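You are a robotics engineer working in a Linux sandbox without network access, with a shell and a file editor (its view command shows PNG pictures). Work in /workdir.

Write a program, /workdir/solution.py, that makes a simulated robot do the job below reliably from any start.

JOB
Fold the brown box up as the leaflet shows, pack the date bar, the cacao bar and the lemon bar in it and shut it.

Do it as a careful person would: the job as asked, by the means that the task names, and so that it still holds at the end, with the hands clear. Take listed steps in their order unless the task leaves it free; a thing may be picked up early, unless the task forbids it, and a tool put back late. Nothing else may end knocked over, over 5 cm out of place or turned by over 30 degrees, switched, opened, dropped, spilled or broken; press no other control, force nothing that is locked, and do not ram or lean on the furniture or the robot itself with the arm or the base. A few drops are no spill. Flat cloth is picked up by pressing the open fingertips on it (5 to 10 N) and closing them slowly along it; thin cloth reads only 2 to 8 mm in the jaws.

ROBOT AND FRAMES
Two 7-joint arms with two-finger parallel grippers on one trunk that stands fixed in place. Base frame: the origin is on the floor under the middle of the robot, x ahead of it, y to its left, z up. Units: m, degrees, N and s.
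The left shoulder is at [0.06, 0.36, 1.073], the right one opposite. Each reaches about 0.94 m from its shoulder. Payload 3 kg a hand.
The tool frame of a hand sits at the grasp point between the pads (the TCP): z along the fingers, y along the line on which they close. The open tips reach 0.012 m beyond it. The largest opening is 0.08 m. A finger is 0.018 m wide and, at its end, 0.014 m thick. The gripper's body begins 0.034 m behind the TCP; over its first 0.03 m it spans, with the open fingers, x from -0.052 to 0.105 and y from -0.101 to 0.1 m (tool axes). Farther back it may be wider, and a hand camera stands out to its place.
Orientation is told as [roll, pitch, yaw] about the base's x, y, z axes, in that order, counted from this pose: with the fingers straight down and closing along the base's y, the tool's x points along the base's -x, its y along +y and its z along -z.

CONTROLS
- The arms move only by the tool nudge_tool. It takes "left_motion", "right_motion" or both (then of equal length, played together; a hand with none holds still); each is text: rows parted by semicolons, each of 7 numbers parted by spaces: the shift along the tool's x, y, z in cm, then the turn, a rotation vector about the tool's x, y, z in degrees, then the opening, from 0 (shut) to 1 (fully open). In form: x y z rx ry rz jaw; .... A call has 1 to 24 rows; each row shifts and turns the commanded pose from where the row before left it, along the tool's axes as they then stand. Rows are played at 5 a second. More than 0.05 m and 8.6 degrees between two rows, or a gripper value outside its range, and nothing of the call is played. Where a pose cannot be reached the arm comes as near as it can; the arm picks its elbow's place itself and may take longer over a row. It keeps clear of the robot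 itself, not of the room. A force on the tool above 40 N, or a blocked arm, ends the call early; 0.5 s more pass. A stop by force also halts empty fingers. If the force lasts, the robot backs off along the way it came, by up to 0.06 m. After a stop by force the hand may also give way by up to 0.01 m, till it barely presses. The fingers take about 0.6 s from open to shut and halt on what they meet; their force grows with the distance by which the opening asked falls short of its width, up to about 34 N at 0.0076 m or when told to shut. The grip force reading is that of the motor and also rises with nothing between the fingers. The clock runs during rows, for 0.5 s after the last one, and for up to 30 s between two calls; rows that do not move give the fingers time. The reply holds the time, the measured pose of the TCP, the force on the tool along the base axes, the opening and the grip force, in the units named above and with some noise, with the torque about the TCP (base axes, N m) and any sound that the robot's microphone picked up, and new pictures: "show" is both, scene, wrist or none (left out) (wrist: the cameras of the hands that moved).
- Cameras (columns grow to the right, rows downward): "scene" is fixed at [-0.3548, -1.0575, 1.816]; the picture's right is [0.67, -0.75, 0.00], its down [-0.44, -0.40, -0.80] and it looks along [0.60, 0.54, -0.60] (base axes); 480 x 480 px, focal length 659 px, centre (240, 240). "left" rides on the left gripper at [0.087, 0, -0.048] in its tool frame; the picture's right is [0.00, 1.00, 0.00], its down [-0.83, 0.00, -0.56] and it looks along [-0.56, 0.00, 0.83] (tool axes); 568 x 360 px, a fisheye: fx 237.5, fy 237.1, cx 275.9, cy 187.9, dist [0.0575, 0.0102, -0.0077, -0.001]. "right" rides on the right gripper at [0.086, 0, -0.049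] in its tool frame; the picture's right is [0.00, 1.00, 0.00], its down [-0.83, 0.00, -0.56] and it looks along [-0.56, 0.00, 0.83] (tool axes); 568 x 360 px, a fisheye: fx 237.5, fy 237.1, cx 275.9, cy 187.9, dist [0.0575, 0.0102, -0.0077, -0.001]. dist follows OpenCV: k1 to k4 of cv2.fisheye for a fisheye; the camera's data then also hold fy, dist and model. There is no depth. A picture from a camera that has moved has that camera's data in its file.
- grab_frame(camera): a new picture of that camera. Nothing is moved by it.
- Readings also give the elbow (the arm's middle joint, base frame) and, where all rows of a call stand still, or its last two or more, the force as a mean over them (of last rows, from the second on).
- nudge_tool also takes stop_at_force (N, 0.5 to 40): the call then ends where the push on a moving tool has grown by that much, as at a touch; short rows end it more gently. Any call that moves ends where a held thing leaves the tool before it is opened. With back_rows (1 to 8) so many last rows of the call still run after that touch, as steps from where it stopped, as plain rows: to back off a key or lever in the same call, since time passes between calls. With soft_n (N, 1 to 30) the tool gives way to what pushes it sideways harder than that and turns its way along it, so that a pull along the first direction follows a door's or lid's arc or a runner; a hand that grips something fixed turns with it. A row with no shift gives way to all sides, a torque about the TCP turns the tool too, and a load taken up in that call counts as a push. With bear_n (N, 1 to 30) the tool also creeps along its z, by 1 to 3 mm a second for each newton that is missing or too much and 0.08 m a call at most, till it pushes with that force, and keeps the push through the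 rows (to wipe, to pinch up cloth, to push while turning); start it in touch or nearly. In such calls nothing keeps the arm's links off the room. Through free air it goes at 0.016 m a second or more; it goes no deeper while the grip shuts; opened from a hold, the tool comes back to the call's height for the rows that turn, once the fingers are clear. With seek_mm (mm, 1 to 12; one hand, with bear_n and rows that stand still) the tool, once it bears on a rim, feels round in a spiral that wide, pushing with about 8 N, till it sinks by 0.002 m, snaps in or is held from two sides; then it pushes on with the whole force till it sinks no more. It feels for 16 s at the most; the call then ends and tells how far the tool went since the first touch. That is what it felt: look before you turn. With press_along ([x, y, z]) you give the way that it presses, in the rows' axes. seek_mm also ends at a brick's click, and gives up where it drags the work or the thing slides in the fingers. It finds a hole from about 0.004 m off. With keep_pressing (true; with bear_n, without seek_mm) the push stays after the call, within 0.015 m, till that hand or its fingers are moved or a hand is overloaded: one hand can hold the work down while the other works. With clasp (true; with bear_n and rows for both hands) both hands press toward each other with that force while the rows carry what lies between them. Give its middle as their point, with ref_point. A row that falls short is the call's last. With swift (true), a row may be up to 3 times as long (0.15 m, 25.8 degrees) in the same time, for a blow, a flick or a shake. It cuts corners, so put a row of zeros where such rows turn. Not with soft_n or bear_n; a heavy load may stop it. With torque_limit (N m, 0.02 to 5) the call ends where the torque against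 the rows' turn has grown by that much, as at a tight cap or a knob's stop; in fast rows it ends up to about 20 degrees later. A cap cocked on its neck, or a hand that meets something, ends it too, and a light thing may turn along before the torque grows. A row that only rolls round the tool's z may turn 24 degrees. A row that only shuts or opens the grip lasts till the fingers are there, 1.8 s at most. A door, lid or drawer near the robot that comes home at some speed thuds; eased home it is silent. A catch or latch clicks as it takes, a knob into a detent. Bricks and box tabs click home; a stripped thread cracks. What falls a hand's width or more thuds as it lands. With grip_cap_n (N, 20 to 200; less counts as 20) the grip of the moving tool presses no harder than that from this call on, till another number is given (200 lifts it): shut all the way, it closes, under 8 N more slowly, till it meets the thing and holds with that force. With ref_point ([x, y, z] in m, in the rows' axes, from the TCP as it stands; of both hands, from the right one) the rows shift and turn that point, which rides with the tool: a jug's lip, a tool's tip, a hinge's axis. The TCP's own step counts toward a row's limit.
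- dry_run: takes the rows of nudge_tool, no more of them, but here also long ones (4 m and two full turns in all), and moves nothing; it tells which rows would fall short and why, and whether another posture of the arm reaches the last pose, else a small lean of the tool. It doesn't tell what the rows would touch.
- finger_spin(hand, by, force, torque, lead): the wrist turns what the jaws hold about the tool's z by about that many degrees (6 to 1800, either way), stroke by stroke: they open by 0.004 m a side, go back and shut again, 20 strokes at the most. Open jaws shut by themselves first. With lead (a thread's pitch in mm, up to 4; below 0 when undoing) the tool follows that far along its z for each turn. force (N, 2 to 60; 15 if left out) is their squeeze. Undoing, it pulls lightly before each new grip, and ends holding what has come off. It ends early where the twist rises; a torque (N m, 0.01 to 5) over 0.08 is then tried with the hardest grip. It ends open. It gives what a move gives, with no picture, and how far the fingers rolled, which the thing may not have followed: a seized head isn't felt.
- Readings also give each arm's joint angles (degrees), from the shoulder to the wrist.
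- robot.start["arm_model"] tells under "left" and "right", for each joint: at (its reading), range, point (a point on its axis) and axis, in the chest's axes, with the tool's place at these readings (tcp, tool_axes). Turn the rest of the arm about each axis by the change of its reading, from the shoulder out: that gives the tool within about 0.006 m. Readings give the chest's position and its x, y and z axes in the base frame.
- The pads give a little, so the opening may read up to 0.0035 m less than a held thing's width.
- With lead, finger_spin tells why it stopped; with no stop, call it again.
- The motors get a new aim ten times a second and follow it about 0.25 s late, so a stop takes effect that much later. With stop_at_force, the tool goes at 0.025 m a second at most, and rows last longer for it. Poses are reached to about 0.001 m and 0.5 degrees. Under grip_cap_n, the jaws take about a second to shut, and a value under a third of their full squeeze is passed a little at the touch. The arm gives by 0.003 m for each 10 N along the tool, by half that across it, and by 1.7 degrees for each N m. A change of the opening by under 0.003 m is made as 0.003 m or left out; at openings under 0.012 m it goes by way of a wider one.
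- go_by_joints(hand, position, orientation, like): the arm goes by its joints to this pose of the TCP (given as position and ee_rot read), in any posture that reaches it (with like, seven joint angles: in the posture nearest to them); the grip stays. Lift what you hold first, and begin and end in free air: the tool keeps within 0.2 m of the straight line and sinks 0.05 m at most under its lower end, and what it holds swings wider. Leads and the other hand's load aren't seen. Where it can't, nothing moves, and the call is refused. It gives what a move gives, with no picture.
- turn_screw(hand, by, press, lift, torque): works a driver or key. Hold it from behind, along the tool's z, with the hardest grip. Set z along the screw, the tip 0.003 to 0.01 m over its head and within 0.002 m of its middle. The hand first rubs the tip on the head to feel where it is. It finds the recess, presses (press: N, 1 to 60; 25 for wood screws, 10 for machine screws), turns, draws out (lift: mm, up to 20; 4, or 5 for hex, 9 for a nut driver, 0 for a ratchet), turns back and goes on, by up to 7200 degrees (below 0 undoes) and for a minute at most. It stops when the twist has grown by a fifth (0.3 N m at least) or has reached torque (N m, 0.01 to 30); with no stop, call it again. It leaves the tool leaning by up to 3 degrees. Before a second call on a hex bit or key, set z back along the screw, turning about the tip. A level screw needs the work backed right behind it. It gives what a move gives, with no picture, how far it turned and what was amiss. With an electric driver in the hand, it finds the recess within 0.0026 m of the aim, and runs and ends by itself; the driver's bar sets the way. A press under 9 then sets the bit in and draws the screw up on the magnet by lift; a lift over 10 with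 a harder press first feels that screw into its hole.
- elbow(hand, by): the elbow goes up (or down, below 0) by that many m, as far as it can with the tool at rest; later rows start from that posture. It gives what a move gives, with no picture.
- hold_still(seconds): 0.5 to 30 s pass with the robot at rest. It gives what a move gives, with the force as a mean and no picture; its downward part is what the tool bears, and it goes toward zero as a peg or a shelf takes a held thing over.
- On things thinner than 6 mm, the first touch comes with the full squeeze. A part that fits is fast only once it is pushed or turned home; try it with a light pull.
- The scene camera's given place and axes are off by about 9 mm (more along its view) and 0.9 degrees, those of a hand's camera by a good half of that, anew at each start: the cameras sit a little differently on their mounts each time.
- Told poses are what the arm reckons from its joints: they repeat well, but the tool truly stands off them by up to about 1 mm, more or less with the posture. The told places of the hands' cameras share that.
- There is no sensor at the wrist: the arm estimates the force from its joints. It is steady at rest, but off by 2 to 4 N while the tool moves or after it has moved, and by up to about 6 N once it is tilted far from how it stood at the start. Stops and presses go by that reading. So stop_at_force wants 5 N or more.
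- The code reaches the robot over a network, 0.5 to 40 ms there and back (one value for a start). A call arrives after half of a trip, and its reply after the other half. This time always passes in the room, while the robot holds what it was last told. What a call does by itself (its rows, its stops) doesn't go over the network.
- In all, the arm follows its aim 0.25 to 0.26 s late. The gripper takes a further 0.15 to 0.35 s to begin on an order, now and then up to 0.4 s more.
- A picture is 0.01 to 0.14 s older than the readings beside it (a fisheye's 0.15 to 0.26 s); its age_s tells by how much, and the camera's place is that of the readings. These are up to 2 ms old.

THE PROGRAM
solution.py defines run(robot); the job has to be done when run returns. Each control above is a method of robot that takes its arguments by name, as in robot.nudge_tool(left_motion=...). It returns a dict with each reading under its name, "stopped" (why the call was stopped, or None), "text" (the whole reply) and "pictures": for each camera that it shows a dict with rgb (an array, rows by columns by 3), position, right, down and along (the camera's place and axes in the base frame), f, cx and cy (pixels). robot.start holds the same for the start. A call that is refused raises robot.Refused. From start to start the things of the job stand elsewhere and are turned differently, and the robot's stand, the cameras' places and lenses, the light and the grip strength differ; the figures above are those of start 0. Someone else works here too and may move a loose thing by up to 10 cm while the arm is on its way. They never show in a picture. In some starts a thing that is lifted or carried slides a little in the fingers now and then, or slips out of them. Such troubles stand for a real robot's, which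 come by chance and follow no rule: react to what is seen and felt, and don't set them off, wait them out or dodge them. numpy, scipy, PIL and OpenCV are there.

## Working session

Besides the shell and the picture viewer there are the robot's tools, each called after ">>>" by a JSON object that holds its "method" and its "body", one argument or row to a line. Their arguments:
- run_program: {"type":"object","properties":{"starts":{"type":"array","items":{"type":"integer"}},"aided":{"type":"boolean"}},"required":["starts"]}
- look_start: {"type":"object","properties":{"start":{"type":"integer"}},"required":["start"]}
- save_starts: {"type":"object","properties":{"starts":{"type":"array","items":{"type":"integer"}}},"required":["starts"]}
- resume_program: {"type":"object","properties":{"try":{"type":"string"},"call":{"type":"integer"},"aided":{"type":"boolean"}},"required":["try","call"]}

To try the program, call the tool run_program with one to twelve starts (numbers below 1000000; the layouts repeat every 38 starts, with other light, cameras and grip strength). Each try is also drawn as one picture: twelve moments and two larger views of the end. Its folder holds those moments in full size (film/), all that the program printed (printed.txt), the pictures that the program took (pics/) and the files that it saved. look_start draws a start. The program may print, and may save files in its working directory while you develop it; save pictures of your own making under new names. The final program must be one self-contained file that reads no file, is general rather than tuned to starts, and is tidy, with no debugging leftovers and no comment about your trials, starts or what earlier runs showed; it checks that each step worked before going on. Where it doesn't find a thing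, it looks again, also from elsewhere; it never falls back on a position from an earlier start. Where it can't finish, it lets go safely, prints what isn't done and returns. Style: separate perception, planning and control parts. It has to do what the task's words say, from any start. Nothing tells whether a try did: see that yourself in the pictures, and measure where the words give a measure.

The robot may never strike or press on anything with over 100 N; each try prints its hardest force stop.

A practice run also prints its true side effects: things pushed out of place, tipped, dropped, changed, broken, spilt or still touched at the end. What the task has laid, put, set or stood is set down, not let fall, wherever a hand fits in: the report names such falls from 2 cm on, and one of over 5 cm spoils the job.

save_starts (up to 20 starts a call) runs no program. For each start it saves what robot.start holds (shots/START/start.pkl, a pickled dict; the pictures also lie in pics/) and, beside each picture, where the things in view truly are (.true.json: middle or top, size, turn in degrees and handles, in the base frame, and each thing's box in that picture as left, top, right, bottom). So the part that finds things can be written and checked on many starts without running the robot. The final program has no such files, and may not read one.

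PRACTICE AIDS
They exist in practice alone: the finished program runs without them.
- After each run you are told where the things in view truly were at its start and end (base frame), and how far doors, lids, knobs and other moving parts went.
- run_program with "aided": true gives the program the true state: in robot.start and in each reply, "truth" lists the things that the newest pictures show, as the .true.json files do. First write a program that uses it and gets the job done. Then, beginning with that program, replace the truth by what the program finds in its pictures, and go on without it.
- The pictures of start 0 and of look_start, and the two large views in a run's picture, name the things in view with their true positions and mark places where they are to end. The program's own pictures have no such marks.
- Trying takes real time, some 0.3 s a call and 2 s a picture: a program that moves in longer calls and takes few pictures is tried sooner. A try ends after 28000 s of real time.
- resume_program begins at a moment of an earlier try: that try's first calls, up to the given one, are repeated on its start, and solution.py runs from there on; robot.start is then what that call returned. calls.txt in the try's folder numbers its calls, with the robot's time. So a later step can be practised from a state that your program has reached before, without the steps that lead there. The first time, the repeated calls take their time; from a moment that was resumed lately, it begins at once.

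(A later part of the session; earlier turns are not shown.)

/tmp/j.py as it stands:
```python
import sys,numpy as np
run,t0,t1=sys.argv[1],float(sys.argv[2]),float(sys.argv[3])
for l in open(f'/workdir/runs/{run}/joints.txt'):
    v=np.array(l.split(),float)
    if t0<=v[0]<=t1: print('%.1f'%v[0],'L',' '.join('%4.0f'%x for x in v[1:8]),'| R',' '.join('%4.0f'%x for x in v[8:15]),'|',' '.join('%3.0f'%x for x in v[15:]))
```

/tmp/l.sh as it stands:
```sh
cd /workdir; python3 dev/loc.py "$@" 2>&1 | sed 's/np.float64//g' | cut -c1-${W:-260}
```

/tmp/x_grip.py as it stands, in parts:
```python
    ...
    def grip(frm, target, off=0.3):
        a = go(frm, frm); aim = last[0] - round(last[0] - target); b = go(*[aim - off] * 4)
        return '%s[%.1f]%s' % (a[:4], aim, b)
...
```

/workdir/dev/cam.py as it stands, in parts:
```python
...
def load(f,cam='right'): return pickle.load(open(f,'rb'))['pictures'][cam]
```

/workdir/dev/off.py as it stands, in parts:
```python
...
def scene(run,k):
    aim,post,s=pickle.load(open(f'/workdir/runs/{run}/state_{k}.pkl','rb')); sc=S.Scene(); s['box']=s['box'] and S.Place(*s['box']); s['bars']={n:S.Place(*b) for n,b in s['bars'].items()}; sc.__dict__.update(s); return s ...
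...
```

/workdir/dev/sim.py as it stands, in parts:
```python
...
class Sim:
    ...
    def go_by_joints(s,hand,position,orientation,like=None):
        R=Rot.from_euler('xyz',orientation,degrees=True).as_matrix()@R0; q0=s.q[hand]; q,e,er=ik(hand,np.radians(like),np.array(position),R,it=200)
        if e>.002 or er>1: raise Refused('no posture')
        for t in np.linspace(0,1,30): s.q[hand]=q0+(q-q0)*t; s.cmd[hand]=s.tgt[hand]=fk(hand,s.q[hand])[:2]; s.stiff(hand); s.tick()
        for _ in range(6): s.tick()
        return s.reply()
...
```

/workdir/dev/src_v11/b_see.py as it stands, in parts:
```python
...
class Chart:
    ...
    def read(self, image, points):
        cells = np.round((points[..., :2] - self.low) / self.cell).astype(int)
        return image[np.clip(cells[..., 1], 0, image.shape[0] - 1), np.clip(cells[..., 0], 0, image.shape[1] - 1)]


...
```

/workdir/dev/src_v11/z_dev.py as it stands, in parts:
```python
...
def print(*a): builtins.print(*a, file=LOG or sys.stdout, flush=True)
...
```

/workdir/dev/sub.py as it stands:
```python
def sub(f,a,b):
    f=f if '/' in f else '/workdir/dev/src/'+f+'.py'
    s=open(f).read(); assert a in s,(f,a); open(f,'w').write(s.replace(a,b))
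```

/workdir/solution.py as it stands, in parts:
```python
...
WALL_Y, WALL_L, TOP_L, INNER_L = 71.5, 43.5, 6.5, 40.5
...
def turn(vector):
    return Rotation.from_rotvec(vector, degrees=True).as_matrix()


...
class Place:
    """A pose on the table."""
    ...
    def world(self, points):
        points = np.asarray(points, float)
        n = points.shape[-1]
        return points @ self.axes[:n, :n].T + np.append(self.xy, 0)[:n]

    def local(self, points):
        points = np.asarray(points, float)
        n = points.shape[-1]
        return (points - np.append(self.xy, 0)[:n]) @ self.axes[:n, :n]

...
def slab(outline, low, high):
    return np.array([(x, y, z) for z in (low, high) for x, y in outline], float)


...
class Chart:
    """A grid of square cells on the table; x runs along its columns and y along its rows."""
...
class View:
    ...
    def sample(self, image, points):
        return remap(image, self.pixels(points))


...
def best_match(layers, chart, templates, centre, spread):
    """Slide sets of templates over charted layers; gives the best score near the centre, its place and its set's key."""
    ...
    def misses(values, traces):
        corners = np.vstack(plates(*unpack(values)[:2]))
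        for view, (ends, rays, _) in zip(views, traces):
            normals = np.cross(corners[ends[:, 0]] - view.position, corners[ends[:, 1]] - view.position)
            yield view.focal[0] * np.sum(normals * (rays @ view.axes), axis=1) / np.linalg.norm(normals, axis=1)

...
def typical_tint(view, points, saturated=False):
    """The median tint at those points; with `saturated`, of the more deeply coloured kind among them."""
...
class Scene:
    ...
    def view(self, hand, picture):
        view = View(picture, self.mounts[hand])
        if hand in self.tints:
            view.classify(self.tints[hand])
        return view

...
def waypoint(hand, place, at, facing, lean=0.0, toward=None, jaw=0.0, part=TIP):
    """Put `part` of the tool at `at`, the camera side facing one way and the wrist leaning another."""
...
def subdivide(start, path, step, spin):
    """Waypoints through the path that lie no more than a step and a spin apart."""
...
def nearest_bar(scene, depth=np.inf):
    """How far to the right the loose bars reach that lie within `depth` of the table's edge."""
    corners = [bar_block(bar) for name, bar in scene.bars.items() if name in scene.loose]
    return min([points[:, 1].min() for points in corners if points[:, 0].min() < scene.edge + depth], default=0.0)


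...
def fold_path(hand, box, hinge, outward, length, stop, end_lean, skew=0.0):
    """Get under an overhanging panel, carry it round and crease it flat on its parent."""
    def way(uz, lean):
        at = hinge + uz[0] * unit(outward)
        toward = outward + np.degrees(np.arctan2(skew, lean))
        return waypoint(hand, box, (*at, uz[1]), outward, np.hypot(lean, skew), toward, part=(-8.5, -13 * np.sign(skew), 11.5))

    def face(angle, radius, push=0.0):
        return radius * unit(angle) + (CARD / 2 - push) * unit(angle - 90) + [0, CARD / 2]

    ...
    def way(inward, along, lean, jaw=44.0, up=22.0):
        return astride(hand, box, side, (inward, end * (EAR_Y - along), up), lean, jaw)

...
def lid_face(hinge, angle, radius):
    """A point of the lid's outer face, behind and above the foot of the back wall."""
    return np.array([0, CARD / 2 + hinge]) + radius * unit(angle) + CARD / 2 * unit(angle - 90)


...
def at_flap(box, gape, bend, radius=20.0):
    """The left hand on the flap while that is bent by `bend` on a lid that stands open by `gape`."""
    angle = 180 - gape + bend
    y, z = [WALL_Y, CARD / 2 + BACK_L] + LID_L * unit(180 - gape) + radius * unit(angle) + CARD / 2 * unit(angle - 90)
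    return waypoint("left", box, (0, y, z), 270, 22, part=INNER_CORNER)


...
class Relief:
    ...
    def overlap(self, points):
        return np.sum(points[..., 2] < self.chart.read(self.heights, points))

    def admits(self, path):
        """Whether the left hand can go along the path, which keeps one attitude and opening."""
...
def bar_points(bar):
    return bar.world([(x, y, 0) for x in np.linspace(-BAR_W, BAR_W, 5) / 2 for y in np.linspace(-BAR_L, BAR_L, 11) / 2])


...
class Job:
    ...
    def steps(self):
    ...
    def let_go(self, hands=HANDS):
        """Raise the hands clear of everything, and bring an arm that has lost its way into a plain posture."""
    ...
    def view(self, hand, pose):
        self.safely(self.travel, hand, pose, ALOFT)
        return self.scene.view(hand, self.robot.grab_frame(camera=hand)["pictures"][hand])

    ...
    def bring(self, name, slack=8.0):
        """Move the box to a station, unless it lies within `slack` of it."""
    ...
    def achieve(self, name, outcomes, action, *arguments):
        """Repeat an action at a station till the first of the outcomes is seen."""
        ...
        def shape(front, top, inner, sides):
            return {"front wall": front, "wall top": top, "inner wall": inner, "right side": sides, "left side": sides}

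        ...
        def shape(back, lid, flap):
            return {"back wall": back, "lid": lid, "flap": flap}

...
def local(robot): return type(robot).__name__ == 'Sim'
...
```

```bash
cd /workdir/runs; cut -c1-200 042_start57/log.txt | grep -v '^      \.'; echo; awk '/^== 5/,/^== 6/' 040_start50/log.txt | cut -c1-210 | grep -v '^      \.' | head -60
```

```text
== 6 folding the lid's flap and wings t 396.9
gripped   t 404.4 | l e(0.0 -0.3 0.3) F(1.8 0.3 1.0) w0.0 g26 | r e(0.0 0.3 0.1) F(1.0 1.0 1.6) w2.6 g36
carried   t 407.2 | l e(-0.1 -0.3 0.4) F(1.1 0.4 0.0) w0.0 g26 | r e(-0.5 0.5 0.2) F(0.5 0.7 -0.6) w2.6 g36
    LOOK t 414 (709.3, -200.0, -269.6 deg) err(-0.7 -1.0 0.4)
entered   t 425.8 | l e(-0.0 -0.3 0.4) F(-0.8 -2.6 -0.3) w0.0 g26 | r e(0.2 -0.4 6.4) F(-5.2 -1.3 20.2) w0.0 g27
lifted    t 427.5 | l e(-0.7 0.4 -0.4) F(-2.8 -0.9 -6.7) w0.0 g26 | r e(1.3 -0.6 6.5) F(-2.7 -1.4 19.6) w0.0 g27
over      t 428.9 | l e(-1.6 -0.9 2.0) F(-4.3 -3.8 -1.9) w0.0 g26 | r e(2.2 -0.7 6.4) F(1.0 0.1 17.9) w0.0 g28
    LOOK t 441 (711.4, -203.3, -270.8 deg) err(0.4 -1.3 0.2)
entered   t 452.4 | l e(-0.7 0.5 0.3) F(1.6 1.2 -1.8) w0.0 g26 | r e(0.0 -1.3 9.3) F(-5.1 0.8 23.2) w0.0 g28
lifted    t 454.1 | l e(-0.3 1.0 -0.9) F(1.2 5.8 -6.0) w0.0 g26 | r e(0.4 -1.4 9.4) F(-4.7 0.3 23.3) w0.0 g28
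over      t 456.9 | l e(1.5 2.9 7.8) F(-4.2 12.7 12.7) w0.0 g26 | r e(1.5 -3.1 9.3) F(-0.9 -3.5 21.3) w0.0 g27
    LOOK t 467 (712.2, -201.4, -269.6 deg) err(0.2 -1.4 0.4)
entered   t 477.3 | l e(2.4 -0.2 9.3) F(-1.9 2.4 13.4) w0.0 g26 | r e(-0.8 -0.8 0.2) F(1.5 -0.7 0.3) w0.0 g28
lifted    t 479.1 | l e(3.4 0.7 9.2) F(-1.6 3.8 13.9) w0.0 g26 | r e(-0.4 -3.9 0.5) F(1.5 -5.1 0.6) w0.0 g28
over      t 481.2 | l e(4.1 1.9 9.9) F(-1.9 4.2 14.5) w0.0 g26 | r e(0.3 -7.3 6.0) F(-2.2 -15.2 15.7) w0.0 g28
    LOOK t 492 (714.0, -204.3, -271.1 deg) err(1.0 -1.3 -0.1)

== 5 rolling the front wall over the ears t 294.0
gripped   t 301.3 | l e(0.1 -0.3 0.3) F(-0.2 -0.7 1.1) w0.0 g18 | r e(0.1 0.2 1.1) F(-3.0 1.9 3.4) w2.8 g25
carried   t 304.6 | l e(0.1 -0.4 0.3) F(-0.3 -1.9 0.6) w0.0 g18 | r e(0.0 1.0 1.2) F(-1.7 -0.8 4.2) w2.8 g25
    LOOK t 312 (630.0, -188.4, 164.4 deg) err(1.0 -0.4 -0.6)
gripped   t 319.1 | l e(0.2 -0.4 0.3) F(-1.6 -1.6 -0.1) w0.0 g18 | r e(0.7 -0.5 -0.2) F(-3.0 0.4 1.5) w2.8 g26
upright   t 320.8 | l e(0.1 -0.3 0.3) F(-1.6 -2.2 0.8) w0.0 g18 | r e(1.8 0.1 2.9) F(-1.4 1.1 7.4) w2.8 g25
lifted    t 328.8 | l e(-0.0 1.2 -1.0) F(1.7 1.2 3.0) w31.0 g0 | r e(1.3 -0.3 2.8) F(-2.3 -1.5 8.3) w2.8 g25
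over      t 331.0 | l e(3.9 4.8 4.7) F(-0.6 6.2 10.1) w31.0 g0 | r e(0.8 -2.3 2.7) F(-3.7 -7.1 8.3) w2.8 g26
freed     t 332.9 | l e(2.2 1.2 4.5) F(1.7 2.0 9.2) w31.6 g0 | r e(0.5 0.3 -0.3) F(-0.7 1.0 0.3) w29.8 g0
gripped   t 338.1 | l e(1.5 0.3 5.3) F(0.2 -0.8 11.0) w31.9 g3 | r e(1.1 -1.1 0.3) F(2.8 0.4 0.3) w3.1 g25
upright   t 340.0 | l e(0.1 -0.1 3.7) F(-0.9 -0.8 8.3) w31.9 g2 | r e(1.6 -1.2 1.6) F(1.3 0.3 3.6) w2.8 g25
over      t 340.7 | l e(0.1 -1.1 5.5) F(-2.9 -0.5 10.6) w32.2 g3 | r e(1.5 -1.2 1.6) F(1.6 0.4 3.2) w2.8 g25
freed     t 343.0 | l e(0.1 -1.1 4.2) F(-1.9 -1.3 9.7) w31.9 g2 | r e(-0.1 -1.0 -0.3) F(-1.1 1.2 -0.3) w29.8 g0
gripped   t 348.1 | l e(0.6 -0.3 4.8) F(-2.4 1.3 11.3) w31.9 g2 | r e(1.1 0.0 0.6) F(1.6 0.1 -0.9) w3.1 g25
upright   t 349.0 | l e(0.9 -0.6 3.1) F(-0.7 0.4 8.2) w31.6 g1 | r e(1.3 -0.6 2.7) F(0.0 -1.4 4.0) w2.8 g25
freed     t 351.7 | l e(0.9 -0.7 3.1) F(0.6 -0.3 7.0) w31.6 g2 | r e(0.4 -0.3 -0.2) F(-1.1 0.5 0.2) w29.8 g0
  > stopped in row 6 (left hand): the force on the tool passed its limit at 46 N (the readings are from after the stop); the commanded pose is now the measured one
  > HALT stopped in row 6 (left hand): the force on the tool passed its limit at 46 N (the readings are from after the stop); the commanded pose is now the measured one
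    LOOK t 373 (623.5, -227.6, 161.6 deg) err(0.5 -1.6 -0.4) lfe=92/89/88 wt=49/49/54
gripped   t 380.8 | l e(-0.9 0.4 -0.4) F(0.4 -0.5 -1.1) w31.0 g0 | r e(0.4 -0.4 0.6) F(-1.2 -0.1 2.6) w2.8 g25
carried   t 382.1 | l e(-1.0 0.4 -0.4) F(0.2 -0.7 -1.0) w31.0 g0 | r e(-0.3 -1.2 0.2) F(-3.5 -1.9 5.9) w2.8 g25
    LOOK t 390 (630.1, -188.8, 164.5 deg) err(1.1 -0.8 -0.5) lfe=92/90/88 wt=49/49/54
gripped   t 398.1 | l e(-0.7 0.5 -0.5) F(0.6 -1.3 -0.5) w31.0 g0 | r e(-0.5 -0.6 -0.6) F(-2.8 -1.6 0.7) w2.8 g25
upright   t 399.6 | l e(-1.0 0.6 -0.5) F(-0.1 0.3 0.3) w31.0 g0 | r e(-2.1 1.0 2.8) F(-5.2 2.6 9.3) w2.8 g24
lifted    t 406.1 | l e(0.7 0.1 1.0) F(0.8 0.4 2.2) w31.0 g0 | r e(-0.5 -0.5 2.8) F(-3.1 -1.4 8.9) w2.8 g25
over      t 408.1 | l e(3.1 2.4 4.1) F(-0.3 5.8 5.5) w30.7 g0 | r e(-0.9 -1.3 2.9) F(-2.6 -4.4 7.1) w2.8 g25
  > right hand out of reach, approached as far as the arm can: row 6 (row 6: joint 5, 6 at its end (1 is at the shoulder); short by 0.019 m and 1.0 degrees)
  > HALT a pose is out of reach
  > right hand out of reach, approached as far as the arm can: row 2 (row 2: joint 5, 6 at its end (1 is at the shoulder); short by 0.014 m and 1.0 degrees)
  > right hand out of reach, approached as far as the arm can: row 1 (row 1: joint 5, 6 at its end (1 is at the shoulder); short by 0.01 m and 0.0 degrees)
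    LOOK t 430 (620.8, -219.3, 163.0 deg) err(0.8 -1.3 0.0) wt=49/49/54
gripped   t 438.0 | l e(-0.1 0.6 -0.4) F(-1.3 -0.8 -0.5) w31.0 g0 | r e(0.6 0.3 0.6) F(-2.0 -0.6 3.7) w2.8 g25
carried   t 439.4 | l e(-0.2 0.6 -0.4) F(-1.3 -0.9 -0.6) w31.0 g0 | r e(0.5 -0.6 0.3) F(-2.0 -2.4 4.4) w2.8 g25
    LOOK t 447 (630.3, -189.7, 164.5 deg) err(0.3 -0.7 -0.5) wt=49/49/54
gripped   t 454.7 | l e(-0.1 0.5 -0.4) F(-0.2 -1.4 0.0) w31.0 g0 | r e(-0.4 -0.4 0.1) F(-3.0 0.2 -0.1) w2.8 g26
upright   t 456.2 | l e(-0.2 0.6 -0.4) F(-0.8 -1.9 -0.2) w31.0 g0 | r e(0.7 0.3 3.2) F(-2.0 1.1 6.0) w2.8 g25
lifted    t 463.0 | l e(0.9 -0.5 0.8) F(2.4 0.3 2.0) w31.0 g0 | r e(0.5 0.2 3.1) F(-3.0 0.9 8.0) w2.8 g25
over      t 464.9 | l e(3.5 1.9 5.0) F(2.2 4.8 5.8) w30.7 g0 | r e(0.4 -0.8 3.1) F(-5.3 -2.2 8.4) w2.8 g25
freed     t 468.3 | l e(1.7 -1.3 4.2) F(1.6 0.6 5.3) w31.3 g1 | r e(-0.7 0.2 -0.3) F(-0.7 -0.7 -0.1) w29.8 g0
gripped   t 473.6 | l e(2.1 -1.2 5.8) F(0.5 1.3 8.0) w31.3 g1 | r e(0.4 0.5 0.6) F(-0.9 -1.0 0.8) w4.0 g25
upright   t 475.3 | l e(0.2 -2.3 3.1) F(-1.2 0.1 4.8) w31.3 g1 | r e(0.3 -0.7 1.0) F(1.3 -2.0 1.9) w2.8 g25
over      t 476.0 | l e(0.4 -2.7 2.9) F(-2.6 -0.5 6.2) w31.6 g2 | r e(0.1 -0.4 1.0) F(0.3 -2.7 2.1) w2.8 g25
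freed     t 478.3 | l e(0.7 -2.8 2.9) F(-1.4 -0.2 5.8) w31.3 g1 | r e(-0.1 -0.3 0.4) F(-1.0 0.3 1.1) w29.8 g0
gripped   t 484.0 | l e(0.2 -2.6 4.7) F(-2.5 0.6 7.5) w31.6 g1 | r e(-0.1 0.5 1.1) F(-0.3 0.2 1.5) w3.1 g25
upright   t 484.9 | l e(0.6 -2.5 3.2) F(0.0 -0.1 3.2) w31.3 g1 | r e(-0.1 0.2 2.8) F(-3.8 1.8 5.7) w2.8 g25
freed     t 487.5 | l e(0.5 -2.5 3.1) F(0.5 -0.8 3.4) w31.3 g1 | r e(-0.4 0.2 0.5) F(-2.2 0.3 -1.3) w29.8 g0
down      t 492.7 | l e(0.8 -2.0 1.6) F(-0.7 -3.5 2.5) w31.9 g2 | r e(0.5 0.5 1.8) F(-1.9 0.9 -1.6) w29.8 g0
pinched   t 495.5 | l e(0.8 -1.7 0.5) F(-0.2 -0.5 0.1) w9.3 g16 | r e(0.7 0.4 1.6) F(-1.8 0.9 -1.6) w29.8 g0
sunk      t 497.6 | l e(3.0 -3.2 12.8) F(-5.4 2.9 18.5) w9.3 g17 | r e(0.2 0.5 2.0) F(-1.8 0.9 -1.6) w29.8 g0
  > heard: click, click
open      t 499.9 | l e(1.0 -0.8 0.0) F(0.0 -1.4 -1.6) w30.4 g0 | r e(0.7 0.4 1.6) F(-2.2 0.8 -1.7) w29.8 g0
seat      t 503.6 | l e(1.5 -3.1 14.1) F(-6.5 3.3 22.8) w0.0 g18 | r e(0.1 0.5 2.3) F(-2.5 0.7 -1.7) w29.8 g0
    LOOK t 513 (632.9, -192.1, 164.4 deg) err(0.9 -1.1 -0.6)
== 6 folding the lid's flap and wings t 512.8
```

```bash
cd /workdir/runs; python3 - <<'E'
import glob,re,numpy as np
for d in sorted(glob.glob('040_start*')):
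    L=open(d+'/log.txt').read()
    t0=float(re.search(r'== 5 .* t ([\d.]+)',L)[1]); t1=float(re.search(r'== 6 .* t ([\d.]+)',L)[1])
    J=np.loadtxt(d+'/joints.txt'); S=J[(J[:,0]>t0)&(J[:,0]<t1)]
    R=S[:,8:15]
    i=R[:,5].argmin()
    print(d[4:], 'min',R.min(0).round(), 'max',R.max(0).round(), 'at minj6',R[i].round())
E
python3 /tmp/j.py 040_start50 388 415; python3 - <<'E'
import pickle
s=pickle.load(open('/workdir/shots/0/start.pkl','rb'))
print([ (j['range']) for j in s['arm_model']['right']['joints']] if 'joints' in s['arm_model']['right'] else s['arm_model']['right'])
E
```

```text
start50 min [ -56.   -7.  -18.   79. -164.  -33. -155.] max [ 21.  56.  44. 153.  12.  81. 102.] at minj6 [  17.   43.  -10.  104. -146.  -33.   87.]
start52 min [ -39.   -0.  -12.   80.  -26.  -17. -157.] max [ 22.  54.  28. 153.  14.  81.  25.] at minj6 [ 16.  29.   4. 147.   7. -17. -63.]
start53 min [ -44.   -0.  -11.   80.  -25.  -18. -154.] max [ 20.  54.  30. 152.  13.  81.  26.] at minj6 [ 16.  29.   2. 147.   4. -18. -60.]
start55 min [ -52.    0.   -8.   80.  -30.  -18. -154.] max [ 20.  56.  33. 153.  12.  81.  28.] at minj6 [ 17.  29.   1. 147.   0. -18. -57.]
start57 min [ -42.    0.  -14.   80.  -24.  -18. -155.] max [ 22.  54.  29. 153.  15.  81.  25.] at minj6 [ 14.  29.   5. 147.   7. -18. -64.]
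start58 min [ -69.   -1.  -10.   79.  -82.  -18. -119.] max [ 18.  62.  94. 153.  12.  81.  27.] at minj6 [ 17.  29.   1. 147.   1. -18. -58.]
start59 min [ -42.   -0.  -11.   79.  -26.  -17. -157.] max [ 21.  55.  29. 152.  13.  81.  26.] at minj6 [ 18.  29.   1. 146.   4. -17. -60.]
start60 min [ -42.    1.  -15.   79.  -25.  -17. -156.] max [ 22.  55.  29. 152.  15.  81.  26.] at minj6 [ 14.  29.   5. 147.   7. -17. -64.]
start61 min [ -46.    0.  -10.   78.  -26.  -17. -154.] max [ 21.  56.  31. 152.  12.  81.  26.] at minj6 [ 17.  29.   1. 146.   1. -17. -58.]
start62 min [ -43.   -0.  -11.   80.  -26.  -18. -155.] max [ 21.  54.  30. 153.  13.  81.  26.] at minj6 [ 17.  29.   2. 147.   3. -18. -59.]
start89 min [ -79.    6.   -7.   79.  -42.  -18. -154.] max [ 22.  59.  50. 153.   4.  81.  31.] at minj6 [ 21.  29.  -7. 147. -14. -18. -45.]
start92 min [ -35.    3.  -18.   79.  -23.  -17. -164.] max [ 25.  53.  24. 152.  16.  81.  23.] at minj6 [ 15.  29.   6. 147.  12. -17. -66.]
388.8 L   66   -0  -44  141    0   39    7 | R  -19   35   31   89   -8   80   28 |  -0  -2  -0  -1  -0   2
389.7 L   66   -0  -44  141    0   39    7 | R  -19   35   31   89   -8   80   28 |   0  -2  -0  -1  -1   2
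393.4 L   66   -0  -44  141    0   39    7 | R   -1   14    8  146  -64   -3   -3 |  -0  -1   1  -1   1   1
394.5 L   66   -0  -44  141    0   39    7 | R    8   23   -1  135 -104   -5   38 |   0  -0   1  -2  -1  -0
398.1 L   66   -0  -44  141    0   39    7 | R   -2   31   10  128 -119    0   49 |   1  -1  -0  -3  -2   1
399.6 L   66   -0  -44  141    0   39    7 | R   17   43  -10  104 -146  -33   87 |  -0   0   0  -5   3   9
401.5 L   46   50  -25   80   35   57   -7 | R   17   43  -10  104 -146  -33   87 |   0  -0   0  -3   3   7
402.8 L   44   57  -22   78   38   50   -9 | R   17   43  -10  103 -146  -33   87 |  -0  -0  -0  -3   1   9
406.1 L   38   58   -9   74   52   51  -17 | R   17   43  -10  104 -146  -33   87 |   1   0   2  -3  -1   9
408.1 L   41   61  -10   68   50   50  -11 | R   17   43  -10  104 -146  -33   87 |  -0   6   6  -3  -4   7
411.0 L   41   61   -9   68   50   50  -11 | R    8   39    3  103 -164  -33  102 |   0   0   5  -2   1  -1
412.6 L   41   61   -9   68   50   50  -11 | R    8   39    3  103 -164  -33  102 |   0   0   5  -2   1  -1
413.9 L   40   53  -10   75   49   52  -12 | R    8   39    3  103 -164  -33  102 |   0  -1  -1  -2   1  -1
{'at': [9.21, -15.51, 8.82, 137.79, 2.78, 57.55, 16.21], 'range': [[-164.0, 164.0], [-99.0, 99.0], [-164.0, 164.0], [6.0, 174.0], [-164.0, 164.0], [-33.0, 179.0], [-209.0, 119.0]], 'point': [[0.06, -0.36, 0.0], [0.06, -0.36, 0.0], [-0.0234, -0.3735, 0.3045], [0.0521, -0.3485, 0.3263], [0.4046, -0.2417, 0.19], [0.4046, -0.2417, 0.19], [0.4892, -0.2171, 0.083]], 'axis': [[0.0, 0.0, 1.0], [-0.1601, 0.9871, 0.0], [-0.264, -0.0428, 0.9636], [-0.304, 0.9518, -0.041], [0.8105, 0.2358, -0.5361], [-0.2794, 0.9602, -0.0001], [0.0006, 0.0001, -1.0]], 'slides': [False, False, False, False, False, False, False], 'tcp':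 [0.4893, -0.2171, -0.017], 'tool_axes': [[-1.0, -0.0002, -0.0006], [-0.0002, 1.0, 0.0001], [0.0006, 0.0001, -1.0]]}
```

```bash
cd /workdir/dev; python3 - <<'E'
from sub import sub
sub('e_job','class Job:\n','# ------------------------------------------------------------------- the job\nATTEMPTS = 5\n\n\nclass Job:\n')
sub('e_job','''        for _ in range(3):
            self.bring(name)''','''        for _ in range(ATTEMPTS):
            self.bring(name)''')
sub('e_job','''        for _ in range(3):
            self.bring("pack", 50)''','''        for _ in range(ATTEMPTS):
            self.bring("pack", 50)''')
sub('e_job','except Trouble as trouble:\n            print("Stopped because %s. Not done: %s." % (trouble, "; ".join(what for what, _ in steps[done:])))\n            job.let_go()\n','except Exception as trouble:\n            job.let_go()\n            print("Stopped: %s. Not done: %s." % (trouble, "; ".join(what for what, _ in steps[done:])))\n')
E
python3 loc.py final; cd ..; python3 - <<'E'
import ast,re,collections
s=open('solution.py').read(); t=ast.parse(s)
names=collections.Counter(re.findall(r'[A-Za-z_]\w*',s))
for n in ast.walk(t):
    if isinstance(n,(ast.FunctionDef,ast.ClassDef)) and names[n.name]<2: print('unused def',n.name)
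    if isinstance(n,ast.Name) and isinstance(n.ctx,ast.Store) and names[n.id]<2: print('unused name',n.id)
for f in ast.walk(t):
    if isinstance(f,ast.FunctionDef):
        loads={n.id for n in ast.walk(f) if isinstance(n,ast.Name) and isinstance(n.ctx,ast.Load)}
        for n in ast.walk(f):
            if isinstance(n,ast.Name) and isinstance(n.ctx,ast.Store) and n.id not in loads and n.id!='_': print('local unused',f.name,n.id)
        for a in f.args.args:
            if a.arg not in loads and a.arg!='self': print('arg unused',f.name,a.arg)
print(len(s.splitlines()),'lines; longest',sorted(map(len,s.splitlines()))[-12:], sum(len(l)>120 for l in s.splitlines()), sum(len(l)>140 for l in s.splitlines()))
print(re.findall(r'.*(?:debug|report|dbg|truth|open\().*',s))
E
tail -15 solution.py
```

```text
unused def run
unused def __repr__
1471 lines; longest [129, 130, 131, 132, 133, 133, 134, 136, 140, 146, 153, 160] 30 3
['                # Card that gives in the jaws is reported as lost, so the rest is still played.']
        free = shifted(over_lid(box, 0), box, (0, 4, 8))
        arms.play({"right": [over_lid(box, 0), free, raised(free, 60)]}, 8)


def run(robot):
    job = Job(robot)
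    steps = job.steps()
    for done, (_, step) in enumerate(steps):
        try:
            step()
        except Exception as trouble:
            job.let_go()
            print("Stopped: %s. Not done: %s." % (trouble, "; ".join(what for what, _ in steps[done:])))
            return
    job.step_aside("right")
```

```bash
cd /workdir/dev; python3 - <<'E'
from sub import sub
sub('e_job','            job.let_go()\n            print("Stopped: %s. Not done: %s." % (trouble, "; ".join(what for what, _ in steps[done:])))\n','            print("Stopped: %s. Not done: %s." % (trouble, "; ".join(what for what, _ in steps[done:])))\n            job.let_go()\n')
sub('a_base','''
    def __repr__(self):
        return "(%.1f, %.1f, %.1f deg)" % (*self.xy, self.yaw)
''','')
sub('z_dev','TRUTH = {}; NOTES = []\n','TRUTH = {}; NOTES = []\nPlace.__repr__ = lambda self: "(%.1f, %.1f, %.1f deg)" % (*self.xy, self.yaw)\n')
E
python3 loc.py final; cd ..; awk 'length>120{print NR": "$0}' solution.py
```

```text
129:     return place.world(slab([(x, y) for x in (-half_width, half_width) for y in (-half_length, half_length)], low, high))
193:             "table": [np.maximum(glare, np.min([(-0.035 - hue) / 0.02, (hue + 0.15) / 0.02, (0.1 - yellow) / 0.05], axis=0))],
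198:         self.evidence = {kind: (np.clip(np.min(m, axis=0), -1, 1) * self.valid).astype(np.float32) for kind, m in margins.items()}
227:     """Slide sets of templates over charted layers; gives the best score near the centre, its place and its set's key."""
231:         scores = sum(cv2.filter2D(layer, -1, kernel.astype(np.float32), borderType=cv2.BORDER_CONSTANT) for layer, kernel in zip(layers, kernels))
248:     _, xy, yaw = best_match([view.sample(view.evidence["card"], chart.points)], chart, map(template, yaws), guess.xy, spread)
269:     hulls = [a + cv2.convexHull(flat[a:b, :2].astype(np.float32), returnPoints=False)[:, 0] for a, b in zip(firsts, firsts[1:])]
284:     bare = np.all([(beyond[..., :2] @ lines[:, :2].T + lines[:, 2]).max(axis=2).min(axis=1) > 0 for lines in borders], axis=0)
311:     play = np.r_[100, 100, 30, [6.0 if bends.get(name) else 0.7 for name in names], [4, 4, 7, 0.5, 0.5, 0.5] * len(mounts)]
332:             slopes = np.array([np.concatenate([*misses(values + 1e-3 * row, traces)]) - miss for row in np.diag(play)]).T / 1e-3
339:     shares = [np.sum(np.abs(miss) < 1.2) / max(count, 100) for miss, (_, _, count) in zip(misses(values, traces), traces)]
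376:     layers = [view.sample(image, chart.points) for image in (view.evidence[name].clip(0), view.white, view.evidence["table"].clip(0))]
434:         self.tints["right"] = typical_tint(view, Chart(ahead - (120, 200), ahead + (130, 200), 5).points, saturated=True)
582:         "side": Place(edge - 36 - flat.world((side * 119, along))[0], min(-200, nearest_bar(scene) - (190 if side > 0 else 300)), flat.yaw),
611:         return waypoint(hand, box, (*at, uz[1]), outward, np.hypot(lean, skew), toward, part=(-8.5, -13 * np.sign(skew), 11.5))
627:         leave = [way(face(a, length - 8), end_lean) for a in (150, 120, 90) if a < stop] + [way((length - 2, length + 12), end_lean)]
629:         leave = [way(face(55, length - 8), end_lean), way((length, length / 2), end_lean), way((length + 5, length), end_lean)]
660:             path.append(np.r_[place.world(box.local(grip[:3])), grip[3] + spin, turn([0, 0, spin])[:2, :2] @ grip[4:6], grip[6]])
684:     lift = [way(uz, lean, back) for uz, lean in (((84, 38), 12), ((72, 44), 17), ((58, 56), 27), ((44, 66), 32), ((30, 73), 32), ((15, 77), 32), ((1, 78), 32))]
707:     leave = [way(lid_face(0, a, length - 16)) for a in (75, 60)] + [way(lid_face(0, a, length) + below) for a in (45, 30, 20)]
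715:     return waypoint("right", box, (0, WALL_Y + at[0], at[1]), facing, lean, 90, jaw, (0, ahead * (jaw / 2 + across), 12))
726:     lower = [on_lid(box, lid_face(BACK_L, 180 - gape, radius), 34, 13) for gape, radius in ((48, 72), (40, 65), (33, 63))]
806:             if relief.admits(path) and not any(relief.overlap(way[:3] + load) for way in subdivide(path[1], [porch], 12, 8)):
818:     for jaw, at, lean, toward, facing in product((0, 70), spots, (12, 20, 28, 35, 41), range(90, 271, 18), range(-30, 270, 15)):
929:         motions = {hand + "_motion": ";".join(map(self.row, [self.aim[hand]] + ways, ways)) for hand, ways in rows.items()}
996:             self.reply = self.robot.go_by_joints(hand=hand, position=position.tolist(), orientation=orientation.tolist(), like=list(self.postures[hand]))
1103:         right = [self.view("right", overlook("right", centre + (0, y), facing)) for y, facing in ((90, 125), (0, 180), (-90, 260))]
1247:             enter, lift, over, leave = fold_path("left", self.scene.box, (-10, -WALL_Y), -90, WALL_L + TOP_L + INNER_L, 86, 30, -20)
1262:         self.achieve("roll", [shape(89, 87, 92, 89.5), shape(52, 49, 2, 68), shape(40, 25, 0, 68), shape(38, 0, 0, 68)], self.roll_over)
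1450:         arms.play({"right": [over_lid(box, gape, 3.5) for gape, _, _ in stages], "left": [at_flap(box, *stage) for stage in stages]})
```

```bash
cd /workdir/dev; cp -r src src_v12; python3 - <<'E'
from sub import sub
B=[
('''    return place.world(slab([(x, y) for x in (-half_width, half_width) for y in (-half_length, half_length)], low, high))''',
'''    return place.world(slab(list(product((-half_width, half_width), (-half_length, half_length))), low, high))'''),
('''        margins = {
''','''        table = np.min([(-0.035 - hue) / 0.02, (hue + 0.15) / 0.02, (0.1 - yellow) / 0.05], axis=0)
        margins = {
'''),
('''[np.maximum(glare, np.min([(-0.035 - hue) / 0.02, (hue + 0.15) / 0.02, (0.1 - yellow) / 0.05], axis=0))]''','[np.maximum(glare, table)]'),
('''        self.evidence = {kind: (np.clip(np.min(m, axis=0), -1, 1) * self.valid).astype(np.float32) for kind, m in margins.items()}''',
'''        for kind, margin in margins.items():
            self.evidence[kind] = (np.clip(np.min(margin, axis=0), -1, 1) * self.valid).astype(np.float32)'''),
('Slide sets of templates over charted layers; gives the best score near the centre, its place and its set\'s key.','Slide sets of templates over charted layers; gives the best score near the centre, its place and its key.'),
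('''borderType=cv2.BORDER_CONSTANT) for layer, kernel in zip(layers, kernels))''','''borderType=cv2.BORDER_CONSTANT)
                     for layer, kernel in zip(layers, kernels))'''),
('''    _, xy, yaw = best_match([view.sample(view.evidence["card"], chart.points)], chart, map(template, yaws), guess.xy, spread)''',
'''    card = view.sample(view.evidence["card"], chart.points)
    _, xy, yaw = best_match([card], chart, map(template, yaws), guess.xy, spread)'''),
('''returnPoints=False)[:, 0] for a, b in zip(firsts, firsts[1:])]''','''returnPoints=False)[:, 0]
             for a, b in zip(firsts, firsts[1:])]'''),
('''.min(axis=1) > 0 for lines in borders], axis=0)''','''.min(axis=1) > 0
                   for lines in borders], axis=0)'''),
('''    play = np.r_[100, 100, 30, [6.0 if bends.get(name) else 0.7 for name in names], [4, 4, 7, 0.5, 0.5, 0.5] * len(mounts)]''',
'''    creases = [6.0 if bends.get(name) else 0.7 for name in names]
    play = np.r_[100, 100, 30, creases, [4, 4, 7, 0.5, 0.5, 0.5] * len(mounts)]'''),
('''            slopes = np.array([np.concatenate([*misses(values + 1e-3 * row, traces)]) - miss for row in np.diag(play)]).T / 1e-3''',
'''            nudged = [np.concatenate([*misses(values + 1e-3 * row, traces)]) for row in np.diag(play)]
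            slopes = (np.array(nudged) - miss).T / 1e-3'''),
('''max(count, 100) for miss, (_, _, count) in zip(misses(values, traces), traces)]''','''max(count, 100)
              for miss, (_, _, count) in zip(misses(values, traces), traces)]'''),
('''    layers = [view.sample(image, chart.points) for image in (view.evidence[name].clip(0), view.white, view.evidence["table"].clip(0))]''',
'''    images = view.evidence[name].clip(0), view.white, view.evidence["table"].clip(0)
    layers = [view.sample(image, chart.points) for image in images]'''),
('''        self.tints["right"] = typical_tint(view, Chart(ahead - (120, 200), ahead + (130, 200), 5).points, saturated=True)''',
'''        region = Chart(ahead - (120, 200), ahead + (130, 200), 5).points
        self.tints["right"] = typical_tint(view, region, saturated=True)'''),
]
for a,b in B: sub('b_see',a,b)
C=[
('''    return {
        "side": Place(edge - 36 - flat.world((side * 119, along))[0], min(-200, nearest_bar(scene) - (190 if side > 0 else 300)), flat.yaw),''',
'''    rim, room = flat.world((side * 119, along)), 190 if side > 0 else 300
    return {
        "side": Place(edge - 36 - rim[0], min(-200, nearest_bar(scene) - room), flat.yaw),'''),
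('''        return waypoint(hand, box, (*at, uz[1]), outward, np.hypot(lean, skew), toward, part=(-8.5, -13 * np.sign(skew), 11.5))''',
'''        corner = (-8.5, -13 * np.sign(skew), 11.5)
        return waypoint(hand, box, (*at, uz[1]), outward, np.hypot(lean, skew), toward, part=corner)'''),
('''        leave = [way(face(a, length - 8), end_lean) for a in (150, 120, 90) if a < stop] + [way((length - 2, length + 12), end_lean)]''',
'''        leave = [face(a, length - 8) for a in (150, 120, 90) if a < stop] + [(length - 2, length + 12)]'''),
('''        leave = [way(face(55, length - 8), end_lean), way((length, length / 2), end_lean), way((length + 5, length), end_lean)]
    return enter, lift, over, leave''',
'''        leave = [face(55, length - 8), (length, length / 2), (length + 5, length)]
    return enter, lift, over, [way(uz, end_lean) for uz in leave]'''),
('''            path.append(np.r_[place.world(box.local(grip[:3])), grip[3] + spin, turn([0, 0, spin])[:2, :2] @ grip[4:6], grip[6]])''',
'''            tilt = turn([0, 0, spin])[:2, :2] @ grip[4:6]
            path.append(np.r_[place.world(box.local(grip[:3])), grip[3] + spin, tilt, grip[6]])'''),
('''((58, 56), 27), ((44, 66), 32), ((30, 73), 32), ((15, 77), 32), ((1, 78), 32))]''','''((58, 56), 27))]
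    lift += [way(uz, 32, back) for uz in ((44, 66), (30, 73), (15, 77), (1, 78))]'''),
('''for a in (75, 60)] + [way(lid_face(0, a, length) + below) for a in (45, 30, 20)]''','''for a in (75, 60)]
    leave += [way(lid_face(0, a, length) + below) for a in (45, 30, 20)]'''),
('''    return waypoint("right", box, (0, WALL_Y + at[0], at[1]), facing, lean, 90, jaw, (0, ahead * (jaw / 2 + across), 12))''',
'''    part = (0, ahead * (jaw / 2 + across), 12)
    return waypoint("right", box, (0, WALL_Y + at[0], at[1]), facing, lean, 90, jaw, part)'''),
('''34, 13) for gape, radius in ((48, 72), (40, 65), (33, 63))]''','''34, 13)
             for gape, radius in ((48, 72), (40, 65), (33, 63))]'''),
('''            load = bar_points(bar) - grasp[:3]
            if relief.admits(path) and not any(relief.overlap(way[:3] + load) for way in subdivide(path[1], [porch], 12, 8)):''',
'''            load, route = bar_points(bar) - grasp[:3], subdivide(path[1], [porch], 12, 8)
            if relief.admits(path) and not any(relief.overlap(way[:3] + load) for way in route):'''),
('''    for jaw, at, lean, toward, facing in product((0, 70), spots, (12, 20, 28, 35, 41), range(90, 271, 18), range(-30, 270, 15)):''',
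'''    choices = product((0, 70), spots, (12, 20, 28, 35, 41), range(90, 271, 18), range(-30, 270, 15))
    for jaw, at, lean, toward, facing in choices:'''),
]
for a,b in C: sub('c_plan',a,b)
D=[
('''[self.aim[hand]] + ways, ways)) for hand, ways in rows.items()}''','''[self.aim[hand]] + ways, ways))
                   for hand, ways in rows.items()}'''),
('''            self.reply = self.robot.go_by_joints(hand=hand, position=position.tolist(), orientation=orientation.tolist(), like=list(self.postures[hand]))''',
'''            self.reply = self.robot.go_by_joints(hand=hand, position=position.tolist(),
                                                 orientation=orientation.tolist(), like=list(self.postures[hand]))'''),
]
for a,b in D: sub('d_ctrl',a,b)
J=[
('''facing)) for y, facing in ((90, 125), (0, 180), (-90, 260))]''','''facing))
                 for y, facing in ((90, 125), (0, 180), (-90, 260))]'''),
('''            arms = self.arms
            enter, lift, over, leave = fold_path("left", self.scene.box, (-10, -WALL_Y), -90, WALL_L + TOP_L + INNER_L, 86, 30, -20)''',
'''            arms, length = self.arms, WALL_L + TOP_L + INNER_L
            enter, lift, over, leave = fold_path("left", self.scene.box, (-10, -WALL_Y), -90, length, 86, 30, -20)'''),
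('''        self.achieve("roll", [shape(89, 87, 92, 89.5), shape(52, 49, 2, 68), shape(40, 25, 0, 68), shape(38, 0, 0, 68)], self.roll_over)''',
'''        outcomes = [shape(89, 87, 92, 89.5), shape(52, 49, 2, 68), shape(40, 25, 0, 68), shape(38, 0, 0, 68)]
        self.achieve("roll", outcomes, self.roll_over)'''),
('''for gape, _, _ in stages], "left": [at_flap(box, *stage) for stage in stages]})''','''for gape, _, _ in stages],
                   "left": [at_flap(box, *stage) for stage in stages]})'''),
]
for a,b in J: sub('e_job',a,b)
E
python3 loc.py final; cd ..; awk 'length>120{print NR": "$0}' solution.py; python3 -c "import ast;ast.parse(open('/workdir/solution.py').read())"; wc solution.py; cd dev; export OMP_NUM_THREADS=1; W=220 timeout 570 bash /tmp/l.sh 1 0 99 "verb=0" | grep -v "^ *{" | grep -E "==|TROUBLE|Error|gap|sim t|Trace" | tail -30
```

```text
 1492  8730 69531 solution.py
== 0 finding the box and the bars t 0.1
   -- hand gap (9,) arm gap (218, 2.1, (6, 4), '12,0,9,141,0,38,22', '17,4,4,129,3,47,26') touch {} maxF 3
== 1 folding up the first side t 27.5
   -- hand gap (29, 56.3, 'left_body', 'right_body') arm gap (47, 56.1, (6, 5), '52,49,-6,95,-44,20,85', '-7,42,15,111,7,32,-112') touch {} maxF 15
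== 2 folding up the second side t 68.1
   -- hand gap (58, 135.9, 'left_block', 'right_block') arm gap (53, 135.7, (6, 4), '32,41,16,112,42,11,-88', '3,33,10,130,1,15,-77') touch {} maxF 17
== 3 turning in the ears t 144.8
   -- hand gap (9,) arm gap (115, 293.9, (5, 5), '34,47,6,96,14,28,25', '-5,23,21,141,95,5,-80') touch {} maxF 7
== 4 raising the front wall t 465.6
   -- hand gap (9,) arm gap (122, 535.1, (6, 5), '83,41,-33,118,-31,-9,94', '1,31,3,122,28,39,-17') touch {} maxF 7
== 5 rolling the front wall over the ears t 547.8
   -- hand gap (16, 626.7, 'left_body', 'right_wrist') arm gap (88, 627.5, (5, 4), '35,64,0,62,32,50,-1', '-8,44,16,105,0,27,-69') touch {} maxF 28
== 6 folding the lid's flap and wings t 687.2
   -- hand gap (21, 740.9, 'left_block', 'right_block') arm gap (44, 740.5, (6, 4), '41,46,9,104,42,14,-84', '-9,33,22,132,33,14,-111') touch {} maxF 17
== 7 raising the back wall t 773.4
   -- hand gap (9,) arm gap (80, 807.3, (6, 6), '40,55,1,82,-1,41,-64', '-2,5,17,142,58,28,-109') touch {('lid_flap', 'right_body'): ((2.6), 799.9), ('lid_flap', 'right_block'): ((2.0), 809.7)} maxF 14
== 8 packing the bars t 820.2
   -- hand gap (9,) arm gap (236, 864.9, (6, 4), '31,42,15,84,-13,54,-56', '-12,0,-9,141,0,38,-4') touch {} maxF 4
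== 9 shutting the lid t 1007.4
   -- hand gap (26, 1030.3, 'left_block', 'right_body') arm gap (80, 1030.3, (5, 4), '27,46,8,92,25,37,-93', '8,28,9,127,60,18,-23') touch {} maxF 9
== 10 end t 1042.9
sim t 1046 real 175 {'rs': 90, 'ls': 90, 'rfe': 90, 'lfe': 90, 'rbe': 90, 'lbe': 90, 'fw': 90, 'wt': 90, 'iw': 90, 'bw': 90, 'l': 91, 'rw': 88, 'lw': 88, 'f': 87}
```

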